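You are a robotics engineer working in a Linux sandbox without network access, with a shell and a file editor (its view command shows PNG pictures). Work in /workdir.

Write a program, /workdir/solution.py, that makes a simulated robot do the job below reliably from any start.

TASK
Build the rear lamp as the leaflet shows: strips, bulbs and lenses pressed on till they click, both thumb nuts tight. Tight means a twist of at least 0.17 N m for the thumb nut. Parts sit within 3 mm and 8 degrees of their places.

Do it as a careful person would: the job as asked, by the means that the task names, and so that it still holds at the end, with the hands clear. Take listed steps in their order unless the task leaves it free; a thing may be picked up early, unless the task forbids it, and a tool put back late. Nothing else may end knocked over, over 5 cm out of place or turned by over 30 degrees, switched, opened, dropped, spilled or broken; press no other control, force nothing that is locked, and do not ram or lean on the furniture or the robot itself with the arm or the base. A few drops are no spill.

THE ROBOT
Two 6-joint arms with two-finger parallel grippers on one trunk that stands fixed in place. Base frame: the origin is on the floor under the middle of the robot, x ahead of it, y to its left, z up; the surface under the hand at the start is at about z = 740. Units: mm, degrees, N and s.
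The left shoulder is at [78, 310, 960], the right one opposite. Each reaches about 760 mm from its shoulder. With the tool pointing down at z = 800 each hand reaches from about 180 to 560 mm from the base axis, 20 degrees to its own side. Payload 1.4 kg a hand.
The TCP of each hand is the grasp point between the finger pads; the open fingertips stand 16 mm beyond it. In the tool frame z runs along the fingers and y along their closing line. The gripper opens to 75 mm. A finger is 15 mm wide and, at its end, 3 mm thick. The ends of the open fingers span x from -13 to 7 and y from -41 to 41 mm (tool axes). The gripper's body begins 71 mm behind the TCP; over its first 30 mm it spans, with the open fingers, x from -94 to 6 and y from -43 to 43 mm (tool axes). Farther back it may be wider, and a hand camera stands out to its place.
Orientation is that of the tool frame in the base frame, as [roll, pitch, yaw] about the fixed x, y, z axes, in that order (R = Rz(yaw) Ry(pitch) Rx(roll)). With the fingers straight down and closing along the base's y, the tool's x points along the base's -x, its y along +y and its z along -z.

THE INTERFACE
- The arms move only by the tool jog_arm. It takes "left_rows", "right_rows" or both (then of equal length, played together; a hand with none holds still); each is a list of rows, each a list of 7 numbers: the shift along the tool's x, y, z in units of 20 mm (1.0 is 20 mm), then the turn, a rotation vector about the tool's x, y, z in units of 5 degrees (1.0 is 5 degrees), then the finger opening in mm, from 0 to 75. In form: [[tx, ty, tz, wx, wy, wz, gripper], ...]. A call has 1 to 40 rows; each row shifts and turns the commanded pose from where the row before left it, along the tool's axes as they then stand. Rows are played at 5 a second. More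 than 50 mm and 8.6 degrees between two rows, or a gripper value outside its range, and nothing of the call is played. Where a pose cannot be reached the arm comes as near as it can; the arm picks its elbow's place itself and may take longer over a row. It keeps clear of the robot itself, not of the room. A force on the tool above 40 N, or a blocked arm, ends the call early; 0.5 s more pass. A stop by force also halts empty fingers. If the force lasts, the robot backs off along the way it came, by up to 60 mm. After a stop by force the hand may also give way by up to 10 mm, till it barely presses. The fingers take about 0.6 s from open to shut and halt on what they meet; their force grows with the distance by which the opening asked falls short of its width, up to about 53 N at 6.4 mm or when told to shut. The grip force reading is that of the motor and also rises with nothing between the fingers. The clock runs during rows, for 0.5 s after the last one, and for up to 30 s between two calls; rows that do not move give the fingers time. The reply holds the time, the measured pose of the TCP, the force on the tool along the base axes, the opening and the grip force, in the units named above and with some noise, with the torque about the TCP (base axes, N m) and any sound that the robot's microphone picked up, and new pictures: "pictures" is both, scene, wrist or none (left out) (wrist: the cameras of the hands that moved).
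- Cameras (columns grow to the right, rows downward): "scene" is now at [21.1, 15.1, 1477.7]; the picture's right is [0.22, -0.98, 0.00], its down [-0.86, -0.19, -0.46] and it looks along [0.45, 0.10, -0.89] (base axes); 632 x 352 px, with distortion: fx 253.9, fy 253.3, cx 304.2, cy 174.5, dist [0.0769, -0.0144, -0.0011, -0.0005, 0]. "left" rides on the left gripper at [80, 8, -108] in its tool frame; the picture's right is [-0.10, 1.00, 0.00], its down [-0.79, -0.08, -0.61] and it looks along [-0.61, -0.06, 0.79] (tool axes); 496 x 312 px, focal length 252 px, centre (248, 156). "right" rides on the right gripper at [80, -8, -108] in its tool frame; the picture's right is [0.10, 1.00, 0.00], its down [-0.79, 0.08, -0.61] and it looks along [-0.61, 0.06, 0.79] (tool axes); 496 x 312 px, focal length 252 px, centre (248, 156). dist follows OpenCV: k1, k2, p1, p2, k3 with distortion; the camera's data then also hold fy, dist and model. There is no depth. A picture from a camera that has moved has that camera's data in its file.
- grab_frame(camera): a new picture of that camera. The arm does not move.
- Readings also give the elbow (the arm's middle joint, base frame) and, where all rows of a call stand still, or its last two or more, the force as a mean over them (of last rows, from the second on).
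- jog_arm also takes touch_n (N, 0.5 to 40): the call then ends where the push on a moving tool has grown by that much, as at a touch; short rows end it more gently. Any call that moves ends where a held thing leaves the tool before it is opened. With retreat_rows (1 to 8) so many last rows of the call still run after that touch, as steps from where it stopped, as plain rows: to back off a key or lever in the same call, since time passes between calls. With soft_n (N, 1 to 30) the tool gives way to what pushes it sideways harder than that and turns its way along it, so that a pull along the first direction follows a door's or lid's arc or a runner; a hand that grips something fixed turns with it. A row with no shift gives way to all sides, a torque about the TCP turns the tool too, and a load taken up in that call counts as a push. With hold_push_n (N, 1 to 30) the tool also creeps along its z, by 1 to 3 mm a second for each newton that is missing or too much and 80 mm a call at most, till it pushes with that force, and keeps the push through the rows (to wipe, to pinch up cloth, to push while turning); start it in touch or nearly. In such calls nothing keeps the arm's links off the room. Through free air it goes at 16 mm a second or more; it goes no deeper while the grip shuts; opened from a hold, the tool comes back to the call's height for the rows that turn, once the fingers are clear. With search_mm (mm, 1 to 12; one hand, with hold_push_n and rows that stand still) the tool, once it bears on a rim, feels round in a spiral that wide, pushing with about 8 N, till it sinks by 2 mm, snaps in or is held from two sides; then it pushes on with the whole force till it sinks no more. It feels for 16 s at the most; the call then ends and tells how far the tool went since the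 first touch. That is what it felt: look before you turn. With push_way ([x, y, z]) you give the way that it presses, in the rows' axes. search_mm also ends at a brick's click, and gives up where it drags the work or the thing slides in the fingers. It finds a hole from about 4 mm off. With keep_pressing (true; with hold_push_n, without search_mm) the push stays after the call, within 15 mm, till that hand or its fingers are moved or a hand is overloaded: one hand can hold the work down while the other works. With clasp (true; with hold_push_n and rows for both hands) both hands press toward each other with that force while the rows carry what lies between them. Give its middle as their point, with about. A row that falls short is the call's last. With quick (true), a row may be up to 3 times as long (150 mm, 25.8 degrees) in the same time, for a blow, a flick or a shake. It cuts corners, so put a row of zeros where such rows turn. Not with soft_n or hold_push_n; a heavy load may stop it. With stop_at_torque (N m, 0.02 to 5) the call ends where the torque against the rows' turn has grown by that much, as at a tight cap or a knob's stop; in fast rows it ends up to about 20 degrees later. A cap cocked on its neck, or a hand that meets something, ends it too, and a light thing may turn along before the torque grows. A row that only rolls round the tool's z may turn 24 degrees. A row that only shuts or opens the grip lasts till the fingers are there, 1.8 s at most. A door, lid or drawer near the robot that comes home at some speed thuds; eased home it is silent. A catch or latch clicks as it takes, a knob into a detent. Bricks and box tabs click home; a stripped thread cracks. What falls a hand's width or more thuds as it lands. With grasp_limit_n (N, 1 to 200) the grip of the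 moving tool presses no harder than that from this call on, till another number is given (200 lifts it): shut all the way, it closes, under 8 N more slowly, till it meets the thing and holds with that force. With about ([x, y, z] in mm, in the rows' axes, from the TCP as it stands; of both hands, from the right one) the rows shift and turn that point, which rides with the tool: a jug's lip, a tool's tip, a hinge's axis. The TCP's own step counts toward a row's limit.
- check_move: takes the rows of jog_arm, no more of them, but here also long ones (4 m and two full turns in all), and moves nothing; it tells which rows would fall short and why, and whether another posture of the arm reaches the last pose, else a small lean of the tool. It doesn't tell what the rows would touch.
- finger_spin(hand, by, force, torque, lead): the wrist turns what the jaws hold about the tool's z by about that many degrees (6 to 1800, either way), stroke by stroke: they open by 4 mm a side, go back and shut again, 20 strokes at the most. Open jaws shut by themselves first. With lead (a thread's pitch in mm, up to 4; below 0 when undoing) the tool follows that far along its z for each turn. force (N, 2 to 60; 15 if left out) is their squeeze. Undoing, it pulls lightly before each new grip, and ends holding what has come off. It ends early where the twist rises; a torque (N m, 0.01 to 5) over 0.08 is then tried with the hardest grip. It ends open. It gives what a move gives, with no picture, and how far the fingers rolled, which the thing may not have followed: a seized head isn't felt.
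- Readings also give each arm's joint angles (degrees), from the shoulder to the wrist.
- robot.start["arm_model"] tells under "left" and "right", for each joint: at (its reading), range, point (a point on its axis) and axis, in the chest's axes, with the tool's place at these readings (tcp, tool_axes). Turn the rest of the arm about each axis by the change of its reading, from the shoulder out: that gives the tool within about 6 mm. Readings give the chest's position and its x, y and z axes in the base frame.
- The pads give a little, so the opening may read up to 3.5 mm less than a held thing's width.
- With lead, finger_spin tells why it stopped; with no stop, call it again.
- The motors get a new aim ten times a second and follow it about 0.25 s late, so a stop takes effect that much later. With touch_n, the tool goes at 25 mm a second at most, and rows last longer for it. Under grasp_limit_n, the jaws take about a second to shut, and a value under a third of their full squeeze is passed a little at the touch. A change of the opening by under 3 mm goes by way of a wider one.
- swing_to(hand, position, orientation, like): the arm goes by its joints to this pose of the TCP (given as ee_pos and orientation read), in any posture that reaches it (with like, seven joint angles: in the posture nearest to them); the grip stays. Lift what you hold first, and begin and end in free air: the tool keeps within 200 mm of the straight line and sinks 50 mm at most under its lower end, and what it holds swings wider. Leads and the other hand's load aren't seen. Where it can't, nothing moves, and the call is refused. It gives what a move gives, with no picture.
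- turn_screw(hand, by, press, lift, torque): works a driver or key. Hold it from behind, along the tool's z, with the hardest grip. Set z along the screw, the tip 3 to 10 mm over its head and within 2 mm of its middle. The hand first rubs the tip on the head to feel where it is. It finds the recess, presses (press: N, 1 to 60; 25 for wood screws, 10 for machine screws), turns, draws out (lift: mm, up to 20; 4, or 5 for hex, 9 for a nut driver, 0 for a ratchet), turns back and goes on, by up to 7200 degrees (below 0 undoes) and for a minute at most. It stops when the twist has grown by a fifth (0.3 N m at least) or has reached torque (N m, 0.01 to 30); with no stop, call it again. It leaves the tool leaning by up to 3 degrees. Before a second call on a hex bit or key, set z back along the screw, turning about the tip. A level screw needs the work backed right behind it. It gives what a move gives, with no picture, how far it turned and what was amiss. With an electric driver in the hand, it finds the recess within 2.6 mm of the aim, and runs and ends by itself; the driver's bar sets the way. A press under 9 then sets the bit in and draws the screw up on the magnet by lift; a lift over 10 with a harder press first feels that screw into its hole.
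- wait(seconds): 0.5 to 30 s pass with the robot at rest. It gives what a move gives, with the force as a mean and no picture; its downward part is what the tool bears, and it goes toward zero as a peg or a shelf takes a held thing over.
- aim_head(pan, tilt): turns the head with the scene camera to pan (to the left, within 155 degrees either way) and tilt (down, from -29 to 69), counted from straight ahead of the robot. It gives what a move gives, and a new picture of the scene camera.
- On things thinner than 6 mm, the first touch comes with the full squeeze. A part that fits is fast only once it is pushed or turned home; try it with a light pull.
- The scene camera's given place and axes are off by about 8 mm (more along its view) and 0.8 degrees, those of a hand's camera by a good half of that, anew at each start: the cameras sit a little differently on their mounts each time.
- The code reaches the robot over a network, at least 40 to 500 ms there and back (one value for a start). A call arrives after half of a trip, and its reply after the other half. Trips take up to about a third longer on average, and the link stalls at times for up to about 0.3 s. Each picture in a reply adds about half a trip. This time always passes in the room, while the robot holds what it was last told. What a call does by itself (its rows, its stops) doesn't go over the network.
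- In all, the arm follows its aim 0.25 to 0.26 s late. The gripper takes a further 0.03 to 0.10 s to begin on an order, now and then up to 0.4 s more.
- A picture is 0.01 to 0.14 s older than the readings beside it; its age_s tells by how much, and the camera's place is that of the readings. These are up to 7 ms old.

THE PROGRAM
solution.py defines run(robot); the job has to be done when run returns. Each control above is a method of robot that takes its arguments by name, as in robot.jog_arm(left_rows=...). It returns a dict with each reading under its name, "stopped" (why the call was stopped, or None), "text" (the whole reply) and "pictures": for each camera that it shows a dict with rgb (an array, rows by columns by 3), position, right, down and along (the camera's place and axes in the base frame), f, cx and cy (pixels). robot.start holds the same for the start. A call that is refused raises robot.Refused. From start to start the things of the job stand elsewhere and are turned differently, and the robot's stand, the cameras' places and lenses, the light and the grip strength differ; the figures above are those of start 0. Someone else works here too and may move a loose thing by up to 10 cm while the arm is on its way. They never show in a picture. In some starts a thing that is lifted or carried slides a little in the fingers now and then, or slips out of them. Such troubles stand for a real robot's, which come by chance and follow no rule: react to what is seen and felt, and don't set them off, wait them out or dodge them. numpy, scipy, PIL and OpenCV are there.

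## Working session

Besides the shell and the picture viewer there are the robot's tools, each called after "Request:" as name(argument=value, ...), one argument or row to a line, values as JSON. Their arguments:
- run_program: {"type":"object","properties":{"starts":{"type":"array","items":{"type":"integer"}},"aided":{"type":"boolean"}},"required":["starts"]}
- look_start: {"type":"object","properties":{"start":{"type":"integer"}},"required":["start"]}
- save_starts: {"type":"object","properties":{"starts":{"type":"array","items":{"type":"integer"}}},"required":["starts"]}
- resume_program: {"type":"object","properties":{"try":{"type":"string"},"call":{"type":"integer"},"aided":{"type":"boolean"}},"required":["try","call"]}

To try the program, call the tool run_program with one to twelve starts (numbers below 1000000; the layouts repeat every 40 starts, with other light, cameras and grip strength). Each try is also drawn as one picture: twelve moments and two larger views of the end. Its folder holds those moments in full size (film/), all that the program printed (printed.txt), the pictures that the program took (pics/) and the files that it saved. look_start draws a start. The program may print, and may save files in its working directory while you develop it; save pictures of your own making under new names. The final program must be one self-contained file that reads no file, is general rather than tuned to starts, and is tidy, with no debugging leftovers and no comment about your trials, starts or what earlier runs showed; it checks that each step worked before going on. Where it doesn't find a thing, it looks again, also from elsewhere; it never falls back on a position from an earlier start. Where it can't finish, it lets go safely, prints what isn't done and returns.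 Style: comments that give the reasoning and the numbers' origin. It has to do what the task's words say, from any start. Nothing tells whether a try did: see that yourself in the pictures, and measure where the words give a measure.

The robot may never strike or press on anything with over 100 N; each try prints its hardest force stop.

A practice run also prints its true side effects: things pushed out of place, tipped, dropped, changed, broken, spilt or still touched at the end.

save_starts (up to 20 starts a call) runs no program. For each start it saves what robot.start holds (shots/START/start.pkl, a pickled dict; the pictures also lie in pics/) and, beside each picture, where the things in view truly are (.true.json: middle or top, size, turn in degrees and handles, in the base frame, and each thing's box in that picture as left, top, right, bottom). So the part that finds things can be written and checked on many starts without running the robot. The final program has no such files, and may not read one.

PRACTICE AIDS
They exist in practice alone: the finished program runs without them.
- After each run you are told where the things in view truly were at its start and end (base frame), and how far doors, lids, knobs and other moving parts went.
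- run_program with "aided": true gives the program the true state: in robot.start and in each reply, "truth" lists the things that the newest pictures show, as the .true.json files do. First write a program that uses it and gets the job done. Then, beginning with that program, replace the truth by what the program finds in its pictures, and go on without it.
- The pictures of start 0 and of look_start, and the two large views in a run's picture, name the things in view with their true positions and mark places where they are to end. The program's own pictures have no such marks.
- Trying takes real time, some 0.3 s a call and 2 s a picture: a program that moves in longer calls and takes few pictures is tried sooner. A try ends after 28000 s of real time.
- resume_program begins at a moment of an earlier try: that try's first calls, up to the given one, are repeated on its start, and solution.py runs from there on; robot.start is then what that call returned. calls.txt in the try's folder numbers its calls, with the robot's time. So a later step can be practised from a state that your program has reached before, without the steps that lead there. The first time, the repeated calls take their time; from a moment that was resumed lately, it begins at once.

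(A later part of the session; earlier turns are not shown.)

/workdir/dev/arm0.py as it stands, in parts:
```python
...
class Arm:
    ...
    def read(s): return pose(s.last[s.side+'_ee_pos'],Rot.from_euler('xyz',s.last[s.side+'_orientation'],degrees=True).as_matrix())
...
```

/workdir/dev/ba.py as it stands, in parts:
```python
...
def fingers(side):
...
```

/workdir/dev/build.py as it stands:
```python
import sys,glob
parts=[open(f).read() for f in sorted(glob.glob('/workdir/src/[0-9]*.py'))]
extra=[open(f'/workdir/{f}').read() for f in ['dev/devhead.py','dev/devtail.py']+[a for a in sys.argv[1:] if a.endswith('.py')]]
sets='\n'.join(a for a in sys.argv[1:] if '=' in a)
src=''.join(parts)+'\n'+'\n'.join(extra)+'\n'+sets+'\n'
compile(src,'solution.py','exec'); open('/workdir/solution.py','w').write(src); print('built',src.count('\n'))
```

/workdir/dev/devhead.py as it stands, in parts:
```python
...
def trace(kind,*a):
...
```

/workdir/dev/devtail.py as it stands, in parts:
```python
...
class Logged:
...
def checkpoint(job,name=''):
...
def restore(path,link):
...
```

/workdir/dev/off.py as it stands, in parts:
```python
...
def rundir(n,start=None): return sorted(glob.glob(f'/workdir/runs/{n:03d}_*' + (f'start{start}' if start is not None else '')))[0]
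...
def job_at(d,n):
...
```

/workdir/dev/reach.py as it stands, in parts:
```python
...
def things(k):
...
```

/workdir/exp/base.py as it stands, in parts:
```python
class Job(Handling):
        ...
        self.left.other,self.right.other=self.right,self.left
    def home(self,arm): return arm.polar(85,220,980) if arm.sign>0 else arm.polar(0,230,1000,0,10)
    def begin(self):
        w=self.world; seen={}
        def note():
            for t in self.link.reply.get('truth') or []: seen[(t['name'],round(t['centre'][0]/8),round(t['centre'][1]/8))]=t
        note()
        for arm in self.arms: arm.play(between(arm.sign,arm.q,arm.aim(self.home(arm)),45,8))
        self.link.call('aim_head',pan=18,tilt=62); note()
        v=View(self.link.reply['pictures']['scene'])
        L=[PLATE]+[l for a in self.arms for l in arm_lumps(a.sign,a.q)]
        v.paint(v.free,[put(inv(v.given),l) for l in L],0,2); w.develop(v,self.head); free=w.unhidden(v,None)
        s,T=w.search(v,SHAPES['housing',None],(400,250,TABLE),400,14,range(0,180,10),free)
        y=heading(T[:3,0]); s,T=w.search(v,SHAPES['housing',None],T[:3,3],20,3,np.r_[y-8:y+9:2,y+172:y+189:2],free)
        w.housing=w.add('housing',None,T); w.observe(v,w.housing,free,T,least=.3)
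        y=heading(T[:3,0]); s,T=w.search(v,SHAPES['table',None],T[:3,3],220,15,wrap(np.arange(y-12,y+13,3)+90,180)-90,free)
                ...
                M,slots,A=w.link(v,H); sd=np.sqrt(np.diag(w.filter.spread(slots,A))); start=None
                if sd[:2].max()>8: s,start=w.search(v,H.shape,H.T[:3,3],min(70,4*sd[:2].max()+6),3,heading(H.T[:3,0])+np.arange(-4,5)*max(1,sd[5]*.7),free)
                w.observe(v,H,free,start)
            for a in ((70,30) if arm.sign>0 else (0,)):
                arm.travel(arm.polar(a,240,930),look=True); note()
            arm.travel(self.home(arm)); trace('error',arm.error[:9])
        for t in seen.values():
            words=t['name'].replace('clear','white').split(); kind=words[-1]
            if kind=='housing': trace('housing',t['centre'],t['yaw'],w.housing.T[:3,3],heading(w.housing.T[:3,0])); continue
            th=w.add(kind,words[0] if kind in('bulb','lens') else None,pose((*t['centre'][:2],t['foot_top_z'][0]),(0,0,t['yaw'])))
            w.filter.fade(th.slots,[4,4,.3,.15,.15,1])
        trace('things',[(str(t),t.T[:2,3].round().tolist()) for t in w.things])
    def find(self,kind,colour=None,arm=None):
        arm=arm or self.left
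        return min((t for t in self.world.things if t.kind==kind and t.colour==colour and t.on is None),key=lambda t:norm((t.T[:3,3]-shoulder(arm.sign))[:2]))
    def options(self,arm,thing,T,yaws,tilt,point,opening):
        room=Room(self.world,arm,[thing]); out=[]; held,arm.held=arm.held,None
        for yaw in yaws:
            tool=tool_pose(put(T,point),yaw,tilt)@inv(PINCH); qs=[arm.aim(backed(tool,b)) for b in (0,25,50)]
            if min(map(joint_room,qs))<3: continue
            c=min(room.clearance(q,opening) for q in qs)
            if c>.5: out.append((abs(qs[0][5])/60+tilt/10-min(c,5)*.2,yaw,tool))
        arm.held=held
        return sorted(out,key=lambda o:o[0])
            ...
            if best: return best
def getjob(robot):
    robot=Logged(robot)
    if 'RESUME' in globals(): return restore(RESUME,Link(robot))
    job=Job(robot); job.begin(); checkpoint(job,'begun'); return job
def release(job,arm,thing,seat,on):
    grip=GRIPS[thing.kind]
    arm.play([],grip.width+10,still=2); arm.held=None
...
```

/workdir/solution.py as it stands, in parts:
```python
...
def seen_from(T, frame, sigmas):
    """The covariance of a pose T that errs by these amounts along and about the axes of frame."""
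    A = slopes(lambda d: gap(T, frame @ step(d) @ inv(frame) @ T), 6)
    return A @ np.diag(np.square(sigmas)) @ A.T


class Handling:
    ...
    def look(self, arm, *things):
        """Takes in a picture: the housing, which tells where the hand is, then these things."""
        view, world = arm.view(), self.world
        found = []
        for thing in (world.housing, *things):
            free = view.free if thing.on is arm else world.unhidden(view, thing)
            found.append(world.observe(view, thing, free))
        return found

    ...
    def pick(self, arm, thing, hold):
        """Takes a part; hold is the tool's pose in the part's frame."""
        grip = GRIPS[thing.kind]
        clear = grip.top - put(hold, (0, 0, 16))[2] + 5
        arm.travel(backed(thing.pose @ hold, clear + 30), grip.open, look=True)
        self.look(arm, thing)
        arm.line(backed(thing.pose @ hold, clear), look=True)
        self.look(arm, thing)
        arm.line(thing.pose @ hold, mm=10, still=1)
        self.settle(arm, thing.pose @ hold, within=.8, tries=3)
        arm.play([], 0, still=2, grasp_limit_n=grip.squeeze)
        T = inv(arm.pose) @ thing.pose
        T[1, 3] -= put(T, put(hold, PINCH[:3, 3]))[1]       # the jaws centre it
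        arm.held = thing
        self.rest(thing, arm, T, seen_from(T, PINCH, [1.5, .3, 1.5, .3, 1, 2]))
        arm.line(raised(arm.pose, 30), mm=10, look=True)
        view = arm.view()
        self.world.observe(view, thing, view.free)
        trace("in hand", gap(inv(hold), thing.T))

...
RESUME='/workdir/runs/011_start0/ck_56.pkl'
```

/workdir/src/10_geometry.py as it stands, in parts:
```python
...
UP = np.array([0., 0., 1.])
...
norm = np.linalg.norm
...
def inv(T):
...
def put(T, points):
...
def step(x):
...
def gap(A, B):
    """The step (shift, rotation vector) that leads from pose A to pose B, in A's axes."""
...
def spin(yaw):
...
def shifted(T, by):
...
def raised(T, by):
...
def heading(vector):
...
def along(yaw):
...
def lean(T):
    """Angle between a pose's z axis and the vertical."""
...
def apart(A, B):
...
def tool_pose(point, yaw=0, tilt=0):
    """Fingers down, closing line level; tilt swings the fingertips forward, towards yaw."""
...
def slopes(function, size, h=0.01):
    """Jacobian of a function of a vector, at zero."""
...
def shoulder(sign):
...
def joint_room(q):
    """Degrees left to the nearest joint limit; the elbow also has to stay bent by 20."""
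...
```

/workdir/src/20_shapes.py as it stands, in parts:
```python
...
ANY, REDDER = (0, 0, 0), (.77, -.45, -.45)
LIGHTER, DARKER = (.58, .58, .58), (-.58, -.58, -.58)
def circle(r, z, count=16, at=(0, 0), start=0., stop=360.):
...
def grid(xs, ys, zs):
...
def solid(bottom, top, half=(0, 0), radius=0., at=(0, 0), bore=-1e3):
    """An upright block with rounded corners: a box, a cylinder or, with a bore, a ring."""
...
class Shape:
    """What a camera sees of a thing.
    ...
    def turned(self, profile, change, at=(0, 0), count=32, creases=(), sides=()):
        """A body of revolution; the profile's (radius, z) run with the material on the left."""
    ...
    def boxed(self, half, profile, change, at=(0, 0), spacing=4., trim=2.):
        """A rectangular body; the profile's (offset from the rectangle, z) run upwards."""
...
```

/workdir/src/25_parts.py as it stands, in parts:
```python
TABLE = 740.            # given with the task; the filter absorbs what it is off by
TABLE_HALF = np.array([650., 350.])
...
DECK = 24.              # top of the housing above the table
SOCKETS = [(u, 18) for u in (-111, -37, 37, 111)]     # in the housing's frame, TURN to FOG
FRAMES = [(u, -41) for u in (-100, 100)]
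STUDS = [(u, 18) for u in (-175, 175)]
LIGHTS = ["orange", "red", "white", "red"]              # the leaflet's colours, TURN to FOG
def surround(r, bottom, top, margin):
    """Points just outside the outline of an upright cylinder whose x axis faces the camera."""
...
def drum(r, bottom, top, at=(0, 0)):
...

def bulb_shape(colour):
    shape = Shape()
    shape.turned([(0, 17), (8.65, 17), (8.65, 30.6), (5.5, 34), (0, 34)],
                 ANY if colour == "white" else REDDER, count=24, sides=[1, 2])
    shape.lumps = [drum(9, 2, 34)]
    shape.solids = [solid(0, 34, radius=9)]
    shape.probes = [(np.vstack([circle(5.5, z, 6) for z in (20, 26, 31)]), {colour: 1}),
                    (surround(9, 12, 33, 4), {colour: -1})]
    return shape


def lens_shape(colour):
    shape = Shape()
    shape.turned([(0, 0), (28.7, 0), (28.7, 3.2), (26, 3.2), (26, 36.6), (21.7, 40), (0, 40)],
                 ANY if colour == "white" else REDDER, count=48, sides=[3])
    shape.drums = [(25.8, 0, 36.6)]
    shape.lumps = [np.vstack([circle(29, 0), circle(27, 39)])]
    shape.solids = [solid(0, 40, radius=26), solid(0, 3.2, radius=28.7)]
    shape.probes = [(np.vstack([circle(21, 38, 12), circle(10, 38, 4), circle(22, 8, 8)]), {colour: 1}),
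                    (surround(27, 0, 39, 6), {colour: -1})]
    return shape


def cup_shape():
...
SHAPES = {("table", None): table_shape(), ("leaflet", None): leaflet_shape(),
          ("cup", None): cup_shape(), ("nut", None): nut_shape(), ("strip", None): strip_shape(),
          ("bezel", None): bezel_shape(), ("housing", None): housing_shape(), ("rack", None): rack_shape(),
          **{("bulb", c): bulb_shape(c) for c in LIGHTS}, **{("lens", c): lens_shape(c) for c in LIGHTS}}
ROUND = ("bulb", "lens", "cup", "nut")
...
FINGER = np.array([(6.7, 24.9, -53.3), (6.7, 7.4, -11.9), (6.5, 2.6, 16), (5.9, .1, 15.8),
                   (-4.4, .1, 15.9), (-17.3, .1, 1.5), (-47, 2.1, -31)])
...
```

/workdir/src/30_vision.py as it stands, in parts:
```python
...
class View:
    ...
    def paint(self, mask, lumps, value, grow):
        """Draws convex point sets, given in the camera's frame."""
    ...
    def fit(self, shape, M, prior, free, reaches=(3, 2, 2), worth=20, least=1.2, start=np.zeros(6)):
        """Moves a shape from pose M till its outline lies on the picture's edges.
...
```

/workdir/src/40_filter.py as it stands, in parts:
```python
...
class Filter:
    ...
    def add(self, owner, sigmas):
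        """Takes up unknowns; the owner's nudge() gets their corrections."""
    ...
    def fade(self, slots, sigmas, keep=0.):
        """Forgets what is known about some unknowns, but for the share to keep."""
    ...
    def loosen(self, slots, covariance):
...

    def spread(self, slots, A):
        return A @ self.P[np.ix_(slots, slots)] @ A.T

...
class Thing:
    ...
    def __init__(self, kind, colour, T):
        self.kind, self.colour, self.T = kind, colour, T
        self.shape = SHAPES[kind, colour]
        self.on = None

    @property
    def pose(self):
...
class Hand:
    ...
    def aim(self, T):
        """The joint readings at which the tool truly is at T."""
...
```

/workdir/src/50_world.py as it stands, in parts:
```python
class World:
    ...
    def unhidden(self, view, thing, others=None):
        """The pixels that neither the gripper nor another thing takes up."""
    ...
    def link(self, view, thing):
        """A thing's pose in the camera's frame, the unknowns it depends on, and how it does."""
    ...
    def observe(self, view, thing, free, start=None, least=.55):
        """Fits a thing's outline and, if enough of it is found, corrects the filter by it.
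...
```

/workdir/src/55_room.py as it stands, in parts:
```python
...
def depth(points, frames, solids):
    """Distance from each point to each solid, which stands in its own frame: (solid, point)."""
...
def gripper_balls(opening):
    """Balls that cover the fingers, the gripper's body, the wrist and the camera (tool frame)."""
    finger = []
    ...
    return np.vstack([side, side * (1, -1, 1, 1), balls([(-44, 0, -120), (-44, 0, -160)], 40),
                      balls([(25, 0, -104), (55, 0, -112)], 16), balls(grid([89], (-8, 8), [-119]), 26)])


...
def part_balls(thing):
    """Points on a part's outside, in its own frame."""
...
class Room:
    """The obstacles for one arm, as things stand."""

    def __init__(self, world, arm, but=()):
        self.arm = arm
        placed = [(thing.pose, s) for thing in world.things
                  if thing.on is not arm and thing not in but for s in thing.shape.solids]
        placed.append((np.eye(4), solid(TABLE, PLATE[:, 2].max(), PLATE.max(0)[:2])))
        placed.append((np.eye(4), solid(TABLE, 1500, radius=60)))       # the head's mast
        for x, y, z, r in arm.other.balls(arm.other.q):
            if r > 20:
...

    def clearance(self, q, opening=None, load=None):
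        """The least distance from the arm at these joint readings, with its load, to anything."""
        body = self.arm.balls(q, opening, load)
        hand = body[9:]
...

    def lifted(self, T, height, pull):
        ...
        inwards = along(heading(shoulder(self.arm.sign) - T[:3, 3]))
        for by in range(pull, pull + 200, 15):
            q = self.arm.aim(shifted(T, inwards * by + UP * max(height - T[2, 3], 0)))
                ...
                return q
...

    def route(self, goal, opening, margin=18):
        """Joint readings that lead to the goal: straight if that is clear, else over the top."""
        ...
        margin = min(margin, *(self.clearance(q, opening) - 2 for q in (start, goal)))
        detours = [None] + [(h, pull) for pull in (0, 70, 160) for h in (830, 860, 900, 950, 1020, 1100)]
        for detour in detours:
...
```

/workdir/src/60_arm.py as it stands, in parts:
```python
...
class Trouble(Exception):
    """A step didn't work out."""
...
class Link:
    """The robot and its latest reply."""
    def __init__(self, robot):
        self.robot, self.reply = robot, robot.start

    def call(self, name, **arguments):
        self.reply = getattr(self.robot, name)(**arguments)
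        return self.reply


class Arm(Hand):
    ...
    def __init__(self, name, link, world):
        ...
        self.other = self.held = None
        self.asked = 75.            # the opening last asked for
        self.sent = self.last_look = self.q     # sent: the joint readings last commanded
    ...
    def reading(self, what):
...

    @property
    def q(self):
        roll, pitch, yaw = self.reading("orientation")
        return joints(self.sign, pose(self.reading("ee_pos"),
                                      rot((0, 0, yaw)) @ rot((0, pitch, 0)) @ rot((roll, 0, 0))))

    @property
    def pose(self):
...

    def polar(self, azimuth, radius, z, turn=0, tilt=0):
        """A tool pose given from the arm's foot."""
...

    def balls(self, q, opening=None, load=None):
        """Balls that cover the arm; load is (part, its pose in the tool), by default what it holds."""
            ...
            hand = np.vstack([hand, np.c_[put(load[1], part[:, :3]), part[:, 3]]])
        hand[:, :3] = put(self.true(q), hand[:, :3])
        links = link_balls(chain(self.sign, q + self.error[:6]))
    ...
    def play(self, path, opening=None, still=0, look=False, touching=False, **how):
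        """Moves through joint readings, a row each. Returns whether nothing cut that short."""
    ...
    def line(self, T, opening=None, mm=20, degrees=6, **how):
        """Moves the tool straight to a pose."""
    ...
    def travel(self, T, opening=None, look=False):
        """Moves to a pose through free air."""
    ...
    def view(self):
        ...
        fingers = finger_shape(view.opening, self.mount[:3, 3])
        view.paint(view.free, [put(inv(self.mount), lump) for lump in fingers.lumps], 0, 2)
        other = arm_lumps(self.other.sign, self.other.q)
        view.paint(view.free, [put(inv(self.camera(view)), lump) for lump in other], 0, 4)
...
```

```bash
cd /workdir; python - <<'E'
p='src/25_parts.py'; s=open(p).read()
old=s[s.index('def bulb_shape'):s.index('def lens_shape')]
new='''def bulb_shape(colour):
    shape = Shape()
    shape.turned([(0, 16.9), (8.7, 16.9), (8.7, 30.8), (5.9, 34), (0, 34)],
                 ANY if colour == "white" else REDDER, count=24, sides=[1, 2])
    shape.lumps = [drum(9, 2, 34)]
    shape.solids = [solid(0, 34, radius=9)]
    shape.probes = [(np.vstack([circle(5.5, z, 6) for z in (20, 26, 31)]), {colour: 1}),
                    (surround(9, 12, 33, 4), {colour: -1})]
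    return shape


def bladed_shape(colour):
    """A bulb with its grey collar and flat blade, which show well against the dark housing only."""
    shape = bulb_shape(colour)
    shape.turned([(0, 9.6), (9, 9.6), (9, 16), (9, 17)], ANY, sides=[1])
    shape.boxed((7.9, 2.35), [(-1, 0), (0, 0), (0, 9)], LIGHTER, spacing=1.5, trim=.8)
    for x, y in grid((-1, 1), (-1, 1), [0])[:, :2]:
        shape.add(grid([7.9 * x], [2.35 * y], np.arange(1, 9, 1.5)), (x, 0, 0), (0, y, 0), LIGHTER)
    shape.drums = [(9, 9.6, 10.6)]
    return shape


'''
s=s.replace(old,new).replace('''          **{("bulb", c): bulb_shape(c) for c in LIGHTS}, **{("lens", c): lens_shape(c) for c in LIGHTS}}''','''          **{(kind, colour): make(colour) for colour in LIGHTS
             for kind, make in (("bulb", bulb_shape), ("bladed", bladed_shape), ("lens", lens_shape))}}''')
open(p,'w').write(s)
p='src/55_room.py'; s=open(p).read()
s=s.replace("balls([(25, 0, -104), (55, 0, -112)], 16), balls(grid([89], (-8, 8), [-119]), 26)])","balls([(25, 0, -104), (55, 0, -112)], 16), balls(grid([87], (-18, 0, 18), [-118]), 12),\n                      balls(grid([70], (-12, 12), [-124]), 18)])")
s=s.replace("for pull in (0, 70, 160) for h in","for pull in (0, 70, -70, 160) for h in")
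open(p,'w').write(s)
p='src/60_arm.py'; s=open(p).read()
s=s.replace('''        self.robot, self.reply = robot, robot.start

    def call(self, name, **arguments):
        self.reply = getattr(self.robot, name)(**arguments)
''','''        self.robot, self.reply = robot, robot.start
        self.clicks = 0

    def call(self, name, **arguments):
        self.reply = getattr(self.robot, name)(**arguments)
        self.clicks += self.reply["text"].count("snap")
''')
s=s.replace('''    def polar(self''','''    @property
    def push(self):
        """How hard the tool bears down; to be read after rows that stand still."""
        return self.link.reply.get(f"{self.name}_mean force", self.reading("force"))[2]

    def polar(self''')
open(p,'w').write(s)
E
cat > src/65_planning.py <<'E'


# ---------------------------------------------------------------- how to hold a part

PINCH = pose((0, 0, 10))        # the spot between the pads that holds a part: 6 mm from their tips


class Kind:
    """How a kind of part is handled.

    It is width wide at the points where it is pinched, top high, and held with squeeze.
    On its way to its seat it clears everything while it is more than clear above it, and
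    it has found its way in once it is lower than caught.
    """

    def __init__(self, width, points, top, squeeze, clear, caught, clicks=False, tilt=0):
        self.width, self.points, self.top, self.squeeze = width, points, top, squeeze
        self.clear, self.caught, self.clicks, self.tilt = clear, caught, clicks, tilt


KINDS = {"strip": Kind(24, [(0, 0, 11.5)], 14, 40, clear=4.5, caught=2.5, clicks=True),
         "cup": Kind(43, [(0, 0, 10.5)], 15, 30, clear=9.6, caught=4),
         # From a slanting grip the hand's camera sees the bulb's blade.
         "bulb": Kind(17.3, [(0, 0, 25.5)], 34, 40, clear=10, caught=4, clicks=True, tilt=30),
         "lens": Kind(52, [(0, 0, 27)], 40, 45, clear=17, caught=6, clicks=True),
         "bezel": Kind(64, [(-37, 0, 8.5), (37, 0, 8.5)], 9, 50, clear=37, caught=4),
         "nut": Kind(22.5, [(0, 0, 11.5)], 15, 25, clear=14, caught=0)}


def backed(T, by):
    """A tool pose drawn back along the fingers."""
    return T @ pose((0, 0, -by))


def alike(part, T):
    """The poses in which a part looks and fits as it does at T."""
    if part.kind in ROUND and not part.keyed:
        return [T @ spin(turn) for turn in range(0, 360, 15)]
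    return [T, T @ spin(180)]


class Planner:
    """Chooses arm and grip for a part, and a spot to regrip it at if one grip won't do."""

    def __init__(self, world, arms, part):
        self.world, self.arms, self.part, self.kind = world, arms, part, KINDS[part.kind]
        self.rooms = {arm: Room(world, arm, [part], alone=True) for arm in arms}

    def effort(self, arm, tool, opening, rise=0):
        """How awkward it is to bring the fingers to a pose and away again; inf if it can't be done."""
        poses = [tool, backed(tool, 25), backed(tool, 50)] + [raised(tool, rise)] * (rise > 0)
        readings = [arm.aim(T) for T in poses]
        room = min(map(joint_room, readings))
        if room < 2:
            return np.inf
        least = np.inf
        for q in readings:
            least = min(least, self.rooms[arm].clearance(q, opening, empty=True))
            if least < .5:
                return np.inf
        return abs(readings[0][5]) / 90 + 4 / room + 1 / min(least, 4)

    def holds(self, T, arms):
        """Ways to take the part where it lies at T: (effort, arm, tool pose in the part's frame)."""
        kind, found = self.kind, []
        turns = range(0, 360, 15) if self.part.kind in ROUND else (0, 180)
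        for tilt in sorted((0, 10, 20, 30, 40, 47), key=lambda tilt: abs(tilt - kind.tilt)):
            if self.part.kind == "bulb" and tilt < 20:
                continue
            for point in kind.points:
                # The fingertips stay 3 mm above the part's foot.
                low = 6 * np.cos(np.radians(tilt)) + 6.5 * np.sin(np.radians(tilt)) + 3
                for turn in turns:
                    hold = tool_pose((*point[:2], max(point[2], low)), turn, tilt) @ inv(PINCH)
                    for arm in arms:
                        effort = self.effort(arm, T @ hold, min(kind.width + 14, 75))
                        if effort < np.inf:
                            found.append((effort + abs(tilt - kind.tilt) / 20, arm, hold))
        return sorted(found, key=lambda way: way[0])

    def placing(self, arm, hold, poses, rise):
        """Of several poses, the one that the part is best brought to in this grip: effort, pose."""
        return min(((self.effort(arm, T @ hold, self.kind.width + 8, rise), T) for T in poses),
                   key=lambda way: way[0])

    def direct(self, T, seat, enough=4):
        """The best grip that takes the part from T to its seat: (effort, arm, hold), or None."""
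        ways, known = [], {}
        for effort, arm, hold in self.holds(T, self.arms):
            # For a round part the turn of the grip makes no difference at the seat.
            free = self.part.kind in ROUND and not self.part.keyed
            key = (arm, round(lean(hold))) if free else len(known)
            if key not in known:
                known[key] = self.placing(arm, hold, alike(self.part, seat), self.kind.clear + 25)[0]
            if known[key] < np.inf:
                ways.append((effort + known[key], arm, hold))
                if len(ways) >= enough * 8:
                    break
        return min(ways, key=lambda way: way[0], default=None)

    def spots(self, seat):
        """Free places on the table, those first that both the part and its seat are handy from."""
        places = grid(range(200, 640, 25), range(-350, 700, 25), [TABLE])
        room = self.rooms[self.arms[0]]
        size = max(norm(part_balls(self.part)[:, :2], axis=1))
        free = depth(places + 3 * UP, room.frames[1:], room.solids[1:]).min(0) - min(size, 50)
        on_table = (abs(put(inv(self.world.table.T), places)[:, :2]) < TABLE_HALF - size - 30).all(1)

        def stretch(points, arm):
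            return abs(norm((points - shoulder(arm.sign))[..., :2], axis=-1) - 360)

        giver, taker = (min(self.arms, key=lambda arm: stretch(T[:3, 3], arm)) for T in (self.part.pose, seat))
        cost = (np.maximum(stretch(places, giver), stretch(places, taker)) - 3 * np.minimum(free, 50)
                + .2 * norm(places - self.part.pose[:3, 3], axis=1))
        return [places[i] for i in cost.argsort() if on_table[i] and free[i] > 15]

    def relay(self, ways, seat):
        """A grip out of ways and a pose on the table from which the part can go to its seat."""
        for spot in self.spots(seat)[:12]:
            poses = [pose(spot, (0, 0, turn)) for turn in range(0, 360, 15)]
            for _, arm, hold in ways[:6]:
                effort, T = self.placing(arm, hold, poses, 25)
                if effort < np.inf and self.direct(T, seat, 1):
                    return arm, hold, T
        raise Trouble(f"no way found to bring the {self.part} to its seat")
E
cat > src/70_handling.py <<'E'


# ---------------------------------------------------------------- handling parts

def seen_from(T, frame, sigmas):
    """The covariance of a pose T that errs by these amounts along and about the axes of frame."""
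    A = slopes(lambda d: gap(T, frame @ step(d) @ inv(frame) @ T), 6)
    return A @ np.diag(np.square(sigmas)) @ A.T


class Handling:
    def rest(self, thing, on, T, covariance):
        thing.on, thing.T = on, T
        self.world.filter.fade(thing.slots, np.zeros(6))
        self.world.filter.loosen(thing.slots, covariance)

    def look(self, arm, *things):
        """Takes in a picture: the housing, which tells where the hand is, then these things."""
        view, world = arm.view(), self.world
        found = []
        for thing in (world.housing, *things):
            free = view.inner if thing.on is arm else world.unhidden(view, thing)
            found.append(world.observe(view, thing, free))
        return found

    def take_turn(self, arm):
        if norm(arm.other.q - arm.other.aim(arm.other.home)) > 10:
            arm.other.travel(arm.other.home)

    def pick(self, arm, part, hold):
        """Takes a part; hold is the tool's pose in the part's frame."""
        kind = KINDS[part.kind]
        self.take_turn(arm)
        clear = min(kind.top - put(hold, (0, 0, 16))[2] + 8, 25)
        arm.travel(backed(part.pose @ hold, 50), min(kind.width + 14, 75), look=True)
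        self.look(arm, part)
        arm.line(backed(part.pose @ hold, clear), look=True)
        self.look(arm, part)
        arm.line(part.pose @ hold, mm=8, still=2)
        trace("at grip", gap(part.pose @ hold, arm.pose))
        arm.play([], 0, still=2, grasp_limit_n=kind.squeeze)
        if abs(arm.opening - kind.width + 1) > 4:
            raise Trouble(f"the fingers missed the {part}")
        T = inv(arm.pose) @ part.pose
        T[1, 3] -= put(T, put(hold, PINCH[:3, 3]))[1]       # the jaws centre it
        arm.held = part
        self.rest(part, arm, T, seen_from(T, PINCH, [1, .3, 1, .3, 1, 2]))
        arm.line(backed(raised(arm.pose, 20), 15), mm=10)

    def let_go(self, arm, on, T, sigmas):
        """Opens the fingers a little, so that they brush nothing, and draws them back."""
        part = arm.held
        arm.play([], KINDS[part.kind].width + 8, still=3)
        arm.held = None
        self.rest(part, on, T, np.diag(np.square(sigmas)))
        arm.line(backed(arm.pose, 50), mm=12, look=True)
        return self.look(arm, part)[1]

    def lower(self, arm, T, height, caught, firm):
        """Lowers the held part towards pose T from this height above it, feeling its way.

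        The arm is a spring of 2 N/mm or more, so short steps keep the push small. It ends
        at a click, or at a push of firm; of 7 N only, while the part is higher than caught.
        Returns how high the part then is.
        """
        part, clicks = arm.held, self.link.clicks
        while True:
            height -= 4 if arm.push < 4 else 2
            arm.line(raised(T, height) @ inv(part.T), mm=2, still=3, touching=True)
            left = part.pose[2, 3] - T[2, 3]
            trace("lower", height, gap(T, part.pose), arm.push)
            if self.link.clicks > clicks or arm.push > (firm if left < caught else 7) or height < -16:
                return left

    def ease(self, arm):
        """Takes the push off, where the tool is."""
        arm.play([arm.aim(raised(arm.pose, .3))], still=1, touching=True)

    def set_down(self, arm, T):
        part = arm.held
        arm.travel(raised(T, 25) @ inv(part.T), look=True)
        self.look(arm, part)
        arm.line(raised(T, 3) @ inv(part.T), mm=8, still=3)
        self.lower(arm, T, 3, 4, 3)
        self.ease(arm)
        here = pose((*part.pose[:2, 3], T[2, 3]), (0, 0, heading(part.pose[:3, 0])))
        self.let_go(arm, None, here, [2, 2, .3, .15, .15, 3])

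    def find_blade(self, arm):
        """Holds a bulb over the dark housing, and finds which way its blade points."""
        world, bulb = self.world, arm.held
        spot = world.housing.T @ pose((0, FRAMES[0][1] + 6, DECK + 14))
        _, T = Planner(world, [arm], bulb).placing(arm, inv(bulb.T), alike(bulb, spot), 0)
        arm.travel(T @ inv(bulb.T), look=True)
        view = arm.view()
        world.observe(view, world.housing, world.unhidden(view, world.housing))
        bulb.shape, bulb.keyed = SHAPES["bladed", bulb.colour], True
        world.filter.loosen(bulb.slots, np.diag([0, 0, 0, 0, 0, 25]))
        M, slots, A = world.link(view, bulb)
        prior = world.filter.spread(slots, A)
        fits = {turn: view.fit(bulb.shape, M @ spin(turn), prior, view.inner, (3, 2, 2), least=3)
                for turn in range(0, 180, 10)}
        turn = max(fits, key=lambda turn: fits[turn][2])
        trace("blade", turn, np.array([f[2] for f in fits.values()]), fits[turn][0])
        bulb.T = bulb.T @ spin(turn + fits[turn][0][5])
        world.filter.turn(bulb.slots, spin(turn))
        return world.observe(view, bulb, view.inner)

    def insert(self, arm, seat):
        """Brings the held part to its seat, given in the housing's frame, and lets go of it."""
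        part, housing = arm.held, self.world.housing
        kind = KINDS[part.kind]
        arm.travel(raised(housing.T @ seat, kind.clear + 25) @ inv(part.T), look=True)
        self.look(arm, part)
        for offset in ((0, 0), (0, 0), (1.2, 0), (-1.2, 0), (0, 1.2), (0, -1.2)):
            def target():
                return housing.T @ seat @ pose((*offset, 0))
            arm.line(raised(target(), kind.clear + 4) @ inv(part.T), mm=10, look=True)
            self.look(arm, part)
            if offset == (0, 0):
                checkpoint(self, f"{part} over")
            arm.line(raised(target(), kind.clear + 2) @ inv(part.T), still=3)
            clicks = self.link.clicks
            left = self.lower(arm, target(), kind.clear + 2, kind.caught, 24 if kind.clicks else 6)
            if self.link.clicks > clicks if kind.clicks else left < kind.caught:
                self.ease(arm)
                self.let_go(arm, housing, seat, [.5, .5, .3, .3, .3, 1])
                return
        raise Trouble(f"the {part} doesn't go in")

    def bring(self, part, seat):
        """Gets a part into a hand that can take it to its seat; returns the arm and the seat's best turn."""
        world = self.world
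        for _ in range(4):
            planner, goal = Planner(world, self.arms, part), world.housing.T @ seat
            way = planner.direct(part.pose, goal)
            arm, hold = way[1:] if way else planner.relay(planner.holds(part.pose, self.arms), goal)[:2]
            trace("plan", str(part), arm.name, "direct" if way else "relay", lean(hold), part.pose[:3, 3])
            self.pick(arm, part, hold)
            if way and part.kind == "bulb":
                self.find_blade(arm)
            planner = Planner(world, self.arms, part)
            effort, T = planner.placing(arm, inv(part.T), alike(part, goal), planner.kind.clear + 25)
            if effort < np.inf and (way or part.kind != "bulb"):
                return arm, inv(world.housing.T) @ T
            self.set_down(arm, planner.relay([(0, arm, inv(part.T))], goal)[2])
        raise Trouble(f"no grip on the {part} suits its seat")
E
python - <<'E'
p='/workdir/src/55_room.py'; s=open(p).read()
s=s.replace("def __init__(self, world, arm, but=()):","def __init__(self, world, arm, but=(), alone=False):")
s=s.replace("in arm.other.balls(arm.other.q):","in arm.other.balls(arm.other.aim(arm.other.home) if alone else arm.other.q):")
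s=s.replace("def clearance(self, q, opening=None, load=None):","def clearance(self, q, opening=None, empty=False):").replace("self.arm.balls(q, opening, load)","self.arm.balls(q, opening, empty)")
s=s.replace("        placed = [(thing.pose, s) for thing in world.things\n","        placed = [(thing.pose, s) for thing in sorted(world.things, key=lambda t: t is not world.table)\n")
open(p,'w').write(s)
p='/workdir/src/60_arm.py'; s=open(p).read()
old=s[s.index('    def balls(self'):s.index('        hand[:, :3] = put(self.true')]
s=s.replace(old,'''    def balls(self, q, opening=None, empty=False):
        """Balls that cover the arm and what it holds."""
        hand = gripper_balls(self.opening if opening is None else opening)
        if self.held and not empty:
            hand = np.vstack([hand, balls(put(self.held.T, part_balls(self.held)[:, :3]), 0)])
''')
s=s.replace('''        self.asked = 75. ''','''        self.home = self.polar(85, 220, 980) if self.sign > 0 else self.polar(0, 230, 1000, 0, 10)
        self.asked = 75. ''')
s=s.replace('''        view.paint(view.free, [put(inv(self.mount), lump) for lump in fingers.lumps], 0, 2)
''','''        view.inner = np.pad(view.free[2:-2, 2:-2], 2)   # the fingers hide nothing that lies between them
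        view.paint(view.free, [put(inv(self.mount), lump) for lump in fingers.lumps], 0, 2)
        view.paint(view.inner, [put(inv(self.mount), fingers.lumps[-1])], 0, 2)
''')
open(p,'w').write(s)
p='/workdir/src/40_filter.py'; s=open(p).read()
s=s.replace('''    def spread(self''','''    def turn(self, slots, T):
        """Follows a turn of the frame that the six unknowns of a pose are counted in."""
        R = np.kron(np.eye(2), T[:3, :3])
        self.P[slots] = R.T @ self.P[slots]
        self.P[:, slots] = self.P[:, slots] @ R

    def spread(self''')
s=s.replace("        self.on = None\n","        self.on = None\n        self.keyed = False      # a bulb whose blade is known to run along its x axis\n")
open(p,'w').write(s)
p='/workdir/exp/base.py'; s=open(p).read()
s=s[:s.index('    def options(')]+'''def getjob(robot):
    robot=Logged(robot)
    if 'RESUME' in globals(): return restore(RESUME,Link(robot))
    job=Job(robot); job.begin(); checkpoint(job,'begun'); return job
SEATS=[('strip',None,pose((*f,DECK))) for f in FRAMES]+[(k,c if k!='cup' else None,pose((*s,DECK))) for k in('cup','bulb','lens') for s,c in zip(SOCKETS,LIGHTS)]+[('bezel',None,pose((0,18,DECK+3.2)))]
'''
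s=s.replace("    def home(self,arm): return arm.polar(85,220,980) if arm.sign>0 else arm.polar(0,230,1000,0,10)\n","").replace("self.home(arm)","arm.home")
s=s.replace("    def find(self,kind,colour=None,arm=None):\n        arm=arm or self.left\n","    def find(self,kind,colour,seat):\n").replace("key=lambda t:norm((t.T[:3,3]-shoulder(arm.sign))[:2]))","key=lambda t:apart(t.T,self.world.housing.T@seat))")
s=s.replace("w.filter.fade(th.slots,[4,4,.3,.15,.15,1])","w.filter.fade(th.slots,[4,4,.3,.15,.15,1])")
s=s.replace("            if kind=='housing':","            if kind=='leaflet' or (kind,None) not in SHAPES and kind not in('bulb','lens'): continue\n            if kind=='housing':")
open(p,'w').write(s)
E
cat > exp/e6.py <<'E'
def run(robot):
    job=getjob(robot); w=job.world
    for kind,colour,seat in SEATS:
        t0=job.link.reply['t']; part=job.find(kind,colour,seat)
        arm,seat=job.bring(part,seat); job.insert(arm,seat); checkpoint(job,f'{part} on')
        print(part,arm.name[0],CALLS[0],end='; ')
E
python dev/build.py exp/base.py exp/e6.py; grep -n "things" runs/008_start0/trace.txt | cut -c1-900
```

```text
built 1474
39:  22 things [('housing', [434.0, 148.0]), ('table', [526.0, 147.0]), ('leaflet', [654.0, 106.0]), ('cup', [550.0, 251.0]), ('cup', [522.0, 471.0]), ('cup', [577.0, -154.0]), ('cup', [578.0, 25.0]), ('bezel', [299.0, 129.0]), ('orange bulb', [336.0, -102.0]), ('orange lens', [431.0, 419.0]), ('red bulb', [556.0, -266.0]), ('red lens', [618.0, 500.0]), ('white bulb', [375.0, -73.0]), ('white lens', [252.0, 453.0]), ('red bulb', [379.0, -198.0]), ('red lens', [463.0, 556.0]), ('nut', [533.0, 118.0]), ('strip', [357.0, 574.0])]
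```

```bash
cd /workdir; cat > exp/e6.py <<'E'
def run(robot):
    job=getjob(robot); w=job.world
    for kind,c,y in (('strip',(282,-217),92),('nut',(249,-111),0)):
        if not any(t.kind==kind and apart(t.pose,pose((*c,0)))<20 for t in w.things):
            th=w.add(kind,None,pose((*c,TABLE),(0,0,y))); w.filter.fade(th.slots,[4,4,.3,.15,.15,1])
    for kind,colour,seat in SEATS:
        t0=job.link.reply['t']; part=job.find(kind,colour,seat)
        arm,seat=job.bring(part,seat); job.insert(arm,seat); checkpoint(job,f'{part} on')
        print(part,arm.name[0],CALLS[0],end='; ')
E
python dev/build.py exp/base.py exp/e6.py
```

```text
built 1477
```

Request:
run_program(
  starts=[0],
  aided=true,
)

```text
start 0: the program crashed; ended at 77 s after 36 calls; force stops 0; side effects: none; picture: runs/015_start0/film.png
truly, at the start (base frame, mm): lamp housing middle [435.0, 150.0, 764.0], turned -90.0 degrees; reflector cup middle [550.0, 251.0, 747.0], turned -39.0 degrees; reflector cup middle [522.0, 471.0, 747.0], turned 138.0 degrees; reflector cup middle [577.0, -154.0, 747.0], turned -86.0 degrees; reflector cup middle [578.0, 25.0, 747.0], turned 146.0 degrees; bezel middle [299.0, 129.0, 744.0], turned 91.0 degrees; orange bulb middle [336.0, -102.0, 757.0], turned 132.0 degrees; orange lens middle [431.0, 419.0, 760.0], turned -159.0 degrees; red bulb middle [556.0, -266.0, 757.0], turned -157.0 degrees; red lens middle [618.0, 500.0, 760.0], turned -163.0 degrees; white bulb middle [375.0, -73.0, 757.0], turned 111.0 degrees; clear lens middle [252.0, 453.0, 760.0], turned 125.0 degrees; red bulb middle [379.0, -198.0, 757.0], turned -54.0 degrees; red lens middle [463.0, 556.0, 760.0], turned 178.0 degrees; thumb nut middle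 [533.0, 118.0, 747.0], turned 91.0 degrees; reflex strip middle [357.0, 574.0, 747.0], turned 152.0 degrees
truly, at the end (base frame, mm): lamp housing middle [435.0, 150.0, 764.0], turned -90.0 degrees; reflector cup middle [550.0, 251.0, 747.0], turned -39.0 degrees; reflector cup middle [522.0, 471.0, 747.0], turned 138.0 degrees; reflector cup middle [577.0, -154.0, 747.0], turned -86.0 degrees; reflector cup middle [578.0, 25.0, 747.0], turned 146.0 degrees; bezel middle [299.0, 129.0, 744.0], turned 91.0 degrees; orange bulb middle [336.0, -102.0, 757.0], turned 132.0 degrees; orange lens middle [431.0, 419.0, 760.0], turned -159.0 degrees; red bulb middle [556.0, -266.0, 757.0], turned -157.0 degrees; white bulb middle [375.0, -73.0, 757.0], turned 111.0 degrees; clear lens middle [252.0, 453.0, 760.0], turned 125.0 degrees; red bulb middle [379.0, -198.0, 757.0], turned -54.0 degrees; thumb nut middle [533.0, 118.0, 747.0], turned 91.0 degrees; reflex strip middle [394.0, 250.0, 771.0], turned 90.0 degrees; thumb nut middle [249.0, -111.0, 747.0], turned 52.0 degrees; reflex strip middle [282.0, -217.0, 747.0], turned 92.0 degrees
strip l 36; Traceback (most recent call last):
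  File "<frozen runpy>", line 203, in _run_module_as_main
  File "<frozen runpy>", line 88, in _run_code
  File "solution.py", line 1474, in run
    arm,seat=job.bring(part,seat); job.insert(arm,seat); checkpoint(job,f'{part} on')
             ~~~~~~~~~^^^^^^^^^^^
  File "solution.py", line 1357, in bring
    arm, hold = way[1:] if way else planner.relay(planner.holds(part.pose, self.arms), goal)[:2]
                                    ~~~~~~~~~~~~~^^^^^^^^^^^^^^^^^^^^^^^^^^^^^^^^^^^^^^^^^^^
  File "solution.py", line 1220, in relay
    raise Trouble(f"no way found to bring the {self.part} to its seat")
<run_path>.Trouble: no way found to bring the strip to its seat
```

```bash
cd /workdir/dev; cat > t29.py <<'E'
from off import *
import time
d=rundir(15); job=job_at(d,36); w=job.world
kind,colour,seat=SEATS[1]; part=job.find(kind,colour,seat); print(part.pose[:3,3])
P=Planner(w,job.arms,part); goal=w.housing.T@seat
t=time.time(); H=P.holds(part.pose,job.arms); print(time.time()-t,[(round(e,1),a.name,round(lean(h))) for e,a,h in H])
for e,a,h in H[:3]:
    for T in alike(part,goal):
        q=a.aim(T@h); print(a.name,q,P.rooms[a].clearance(q,32,True))
print(np.array(P.spots(goal)[:12])[:,:2].T)
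E
OMP_NUM_THREADS=1 python t29.py
```

```text
[ 282. -217.  740.]
0.04552006721496582 [(1.0, 'right', 180), (1.5, 'right', 180), (1.6, 'right', 170), (2.1, 'left', 160), (2.2, 'left', 150), (2.2, 'right', 160), (2.3, 'right', 170), (2.7, 'left', 140), (2.9, 'right', 150), (3.0, 'left', 133), (3.6, 'right', 140), (4.3, 'right', 133)]
right [ 41.7   51.05  76.24  54.07  88.78 132.62] 0.999999999999531
right [ 49.07  69.45  40.57  70.97  88.8  -40.01] 1.0000000000002167
right [ 49.07  69.45  40.57  70.97  88.8  -40.01] 1.0000000000002167
right [ 41.7   51.05  76.24  54.07  88.78 132.62] 0.999999999999531
right [ 44.49  58.25  61.47  68.71  95.85 135.88] -1.0302869668521453e-13
right [ 46.71  57.81  62.31  53.52  82.   -41.91] 0.0
[[ 275.  275.  275.  275.  300.  300.  300.  300.  275.  300.  300.  325.]
 [-225. -250. -200. -275. -175. -275. -200. -250. -300. -225. -300. -300.]]
```

```bash
cd /workdir; python - <<'E'
p='src/65_planning.py'; s=open(p).read()
old=s[s.index('class Kind:'):s.index('def backed')]
new='''class Kind:
    """How a kind of part is handled.

    It is width wide at the points where it is pinched with squeeze, and top high; the
    fingertips stay above foot. On its way to its seat it is free of everything while it is
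    more than clear above it, and it has found its way in once it is lower than caught.
    """

    def __init__(self, width, points, top, foot, squeeze, clear, caught, clicks=False, tilt=0):
        self.width, self.points, self.top, self.foot, self.squeeze = width, points, top, foot, squeeze
        self.clear, self.caught, self.clicks, self.tilt = clear, caught, clicks, tilt
        self.open = min(width + 14, 75)

    def hold(self, point, turn, tilt):
        """The tool's pose in the part's frame."""
        T = tool_pose(point, turn, tilt) @ inv(PINCH)
        return raised(T, max(self.foot - put(T, FINGER[2:5])[:, 2].min(), 0))

    def straddle(self, hold):
        """How far the fingers have to draw back till they are clear of the part."""
        return min((self.top + 4 - put(hold, (0, 0, 16))[2]) / max(-hold[2, 2], .1), self.width / 2 + 16)


KINDS = {"strip": Kind(24, [(0, 0, 11.5)], 14, 5.5, 40, clear=4.5, caught=2.5, clicks=True),
         "cup": Kind(43, [(0, 0, 10.5)], 15, 3, 30, clear=9.6, caught=4),
         # From a slanting grip the hand's camera sees the bulb's blade.
         "bulb": Kind(17.3, [(0, 0, 25.5)], 34, 17, 40, clear=10, caught=4, clicks=True, tilt=30),
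         "lens": Kind(52, [(0, 0, 27)], 40, 6, 45, clear=17, caught=6, clicks=True),
         "bezel": Kind(64, [(-37, 0, 8.5), (37, 0, 8.5)], 9, 2.5, 50, clear=37, caught=4),
         "nut": Kind(22.5, [(0, 0, 11.5)], 15, 5, 25, clear=14, caught=0)}


'''
s=s.replace(old,new)
old=s[s.index('    def effort('):]
new='''    def effort(self, arm, T, hold, opening, rise):
        """How awkward it is to hold the part at T, to raise it, and to draw the fingers back.

        It is inf if that can't be done.
        """
        tool = T @ hold
        readings = [arm.aim(T) for T in (tool, backed(tool, self.kind.straddle(hold)), raised(tool, rise))]
        room = min(map(joint_room, readings))
        if room < 2:
            return np.inf
        least = np.inf
        for q in [*readings, arm.aim(arm.near(backed(tool, 50)))]:
            least = min(least, self.rooms[arm].clearance(q, opening, empty=True))
            if least < .5:
                return np.inf
        return abs(readings[0][5]) / 90 + 4 / room + 1 / min(least, 4)

    def holds(self, T):
        """Ways to take the part where it lies at T: (effort, arm, tool pose in the part's frame)."""
        kind, found = self.kind, []
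        turns = range(0, 360, 15) if self.part.kind in ROUND else (0, 180)
        for tilt in (20, 30, 40, 47) if kind.tilt else (0, 10, 20, 30, 40, 47):
            for hold in (kind.hold(point, turn, tilt) for point in kind.points for turn in turns):
                for arm in self.arms:
                    effort = self.effort(arm, T, hold, kind.open, 5)
                    if effort < np.inf:
                        found.append((effort + abs(tilt - kind.tilt) / 20, arm, hold))
        return sorted(found, key=lambda way: way[0])

    def placing(self, arm, hold, poses, rise):
        """Of several poses, the one that the part is best brought to in this grip: effort, pose."""
        return min(((self.effort(arm, T, hold, self.kind.width + 8, rise), T) for T in poses),
                   key=lambda way: way[0], default=(np.inf, None))

    def direct(self, T, seat):
        """The best grip that takes the part from T to its seat: (effort, arm, hold), or None."""
        ways, known = [], {}
        for effort, arm, hold in self.holds(T):
            # For a round part the turn of the grip makes no difference at the seat.
            key = (arm, round(lean(hold))) if self.part.round else len(known)
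            if key not in known:
                known[key] = self.placing(arm, hold, alike(self.part, seat), self.kind.clear + 5)[0]
            if known[key] < np.inf:
                ways.append((effort + known[key], arm, hold))
        return min(ways, key=lambda way: way[0], default=None)

    def spots(self, seat):
        """Free poses on the table, place by place; first where both the part and its seat are handy."""
        places = grid(range(200, 660, 25), range(-400, 750, 25), [TABLE])
        room = self.rooms[self.arms[0]]
        around = room.frames[1:], room.solids[1:]       # all but the table top
        free = depth(places + 3 * UP, *around).min(0) - self.kind.width / 2

        def stretch(points, arm):
            return abs(norm((points - shoulder(arm.sign))[..., :2], axis=-1) - 350)

        here = self.part.pose
        giver, taker = (min(self.arms, key=lambda arm: stretch(T[:3, 3], arm)) for T in (here, seat))
        cost = (np.maximum(stretch(places, giver), stretch(places, taker)) - 2 * np.minimum(free, 45)
                + .1 * norm(places - here[:3, 3], axis=1))
        outline = part_balls(self.part)[:, :3]
        for place in places[free > 14][cost[free > 14].argsort()]:
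            poses = [pose(place, (0, 0, turn)) for turn in range(0, 360, 15)]
            yield [T for T in poses if (self.part.kind in ROUND or depth(put(T, outline), *around).min() > 10)
                   and (abs(put(inv(self.world.table.T) @ T, outline)[:, :2]) < TABLE_HALF - 25).all()]

    def relay(self, ways, seat):
        """A grip out of ways, and a pose on the table from which the part can go to its seat."""
        for poses, _ in zip(self.spots(seat), range(80)):
            for _, arm, hold in ways[:4]:
                efforts = [self.effort(arm, T, hold, self.kind.width + 8, 20) for T in poses]
                for i in np.argsort(efforts)[:1 if self.part.round else 6]:
                    if efforts[i] < np.inf and self.direct(poses[i], seat):
                        return arm, hold, poses[i]
        raise Trouble(f"no way found to bring the {self.part} to its seat")
'''
s=s.replace(old,new).replace("if part.kind in ROUND and not part.keyed:","if part.round:")
open(p,'w').write(s)
p='src/40_filter.py'; s=open(p).read()
s=s.replace("        self.keyed = False      # a bulb whose blade is known to run along its x axis\n","        self.round = kind in ROUND      # a bulb counts as round till its blade has been seen\n")
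open(p,'w').write(s)
p='src/70_handling.py'; s=open(p).read()
s=s.replace('bulb.shape, bulb.keyed = SHAPES["bladed", bulb.colour], True','bulb.shape, bulb.round = SHAPES["bladed", bulb.colour], False')
s=s.replace('''        clear = min(kind.top - put(hold, (0, 0, 16))[2] + 8, 25)
        arm.travel(backed(part.pose @ hold, 50), min(kind.width + 14, 75), look=True)''','''        arm.travel(arm.near(backed(part.pose @ hold, 50)), kind.open, look=True)''').replace("backed(part.pose @ hold, clear)","backed(part.pose @ hold, kind.straddle(hold))")
s=s.replace("arm.line(backed(raised(arm.pose, 20), 15), mm=10)","arm.line(arm.near(backed(raised(arm.pose, 20), 15)), mm=10)")
s=s.replace('''        part = arm.held
        arm.play([], KINDS[part.kind].width + 8, still=3)''','''        part = arm.held
        kind, tool = KINDS[part.kind], arm.pose
        straddle = kind.straddle(inv(part.T))
        arm.play([], kind.width + 8, still=3)''')
s=s.replace("        arm.line(backed(arm.pose, 50), mm=12, look=True)\n","        arm.line(backed(tool, straddle), mm=10)\n        arm.line(arm.near(backed(tool, 50)), look=True)\n")
s=s.replace("arm.travel(raised(housing.T @ seat, kind.clear + 25) @ inv(part.T), look=True)","arm.travel(arm.near(raised(housing.T @ seat, max(kind.clear, 20) + 22) @ inv(part.T)), look=True)")
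s=s.replace("arm.travel(raised(T, 25) @ inv(part.T), look=True)","arm.travel(raised(T, 20) @ inv(part.T), look=True)")
s=s.replace("planner.holds(part.pose, self.arms)","planner.holds(part.pose)").replace("planner.kind.clear + 25","planner.kind.clear + 5").replace("lean(hold), part","180 - lean(hold), part")
open(p,'w').write(s)
p='src/60_arm.py'; s=open(p).read()
s=s.replace('''    def balls(self, q''','''    def near(self, T):
        """A pose, drawn in towards the arm's foot or pushed out as far as is needed to reach it."""
        inwards = along(heading(shoulder(self.sign) - T[:3, 3]))
        for by in sorted(range(-200, 200, 4), key=abs):
            if joint_room(self.aim(shifted(T, by * inwards))) > 1:
                return shifted(T, by * inwards)
        return T

    def balls(self, q''')
open(p,'w').write(s)
p='src/55_room.py'; s=open(p).read()
old=s[s.index('        for by in range(pull'):s.index('    def route')]
s=s.replace(old,'''        return self.arm.aim(self.arm.near(shifted(T, inwards * pull + UP * max(height - T[2, 3], 0))))

''')
open(p,'w').write(s)
E
python dev/build.py exp/base.py exp/e6.py; cd dev; cat > t29.py <<'E'
from off import *
import time
d=rundir(15); job=job_at(d,36); w=job.world
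for t in w.things: t.round=t.kind in ROUND
for kind,colour,seat in SEATS[1:]+[('nut',None,pose((*s,DECK+12))) for s in STUDS]:
    part=job.find(kind,colour,seat); t=time.time()
    P=Planner(w,job.arms,part); goal=w.housing.T@seat
    way=P.direct(part.pose,goal)
    if way: print(part,way[1].name,round(180-lean(way[2])),round(way[0],1),round(time.time()-t,1))
    else: a,h,T=P.relay(P.holds(part.pose),goal); print(part,'relay',a.name,round(180-lean(h)),T[:2,3],round(time.time()-t,1))
    part.on,part.T=w.housing,seat
E
OMP_NUM_THREADS=1 python t29.py
```

```text
built 1491
strip right 0 3.0 0.1
cup left 10 1.4 0.9
cup left 30 2.5 0.5
cup right 30 2.4 0.4
cup left 10 1.4 0.9
orange bulb left 30 0.7 0.8
red bulb left 30 0.8 0.7
white bulb right 30 0.7 1.0
red bulb right 30 0.7 0.5
orange lens left 0 0.8 0.9
red lens left 30 2.4 0.4
white lens left 0 0.9 0.8
red lens left 10 1.3 0.9
bezel left 0 2.1 0.2
nut left 10 1.4 0.8
nut right 0 1.4 1.3
```

```bash
cd /workdir; cat > exp/e6.py <<'E'
def run(robot):
    job=getjob(robot); w=job.world
    for t in w.things: t.round=t.kind in ROUND
    for kind,colour,seat in SEATS[1:]:
        t0=job.link.reply['t']; part=job.find(kind,colour,seat)
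        arm,seat=job.bring(part,seat); job.insert(arm,seat); checkpoint(job,f'{part} on')
        print(part,arm.name[0],CALLS[0],end='; ')
E
python dev/build.py exp/base.py exp/e6.py "RESUME='/workdir/runs/015_start0/ck_36.pkl'"
```

```text
built 1489
```

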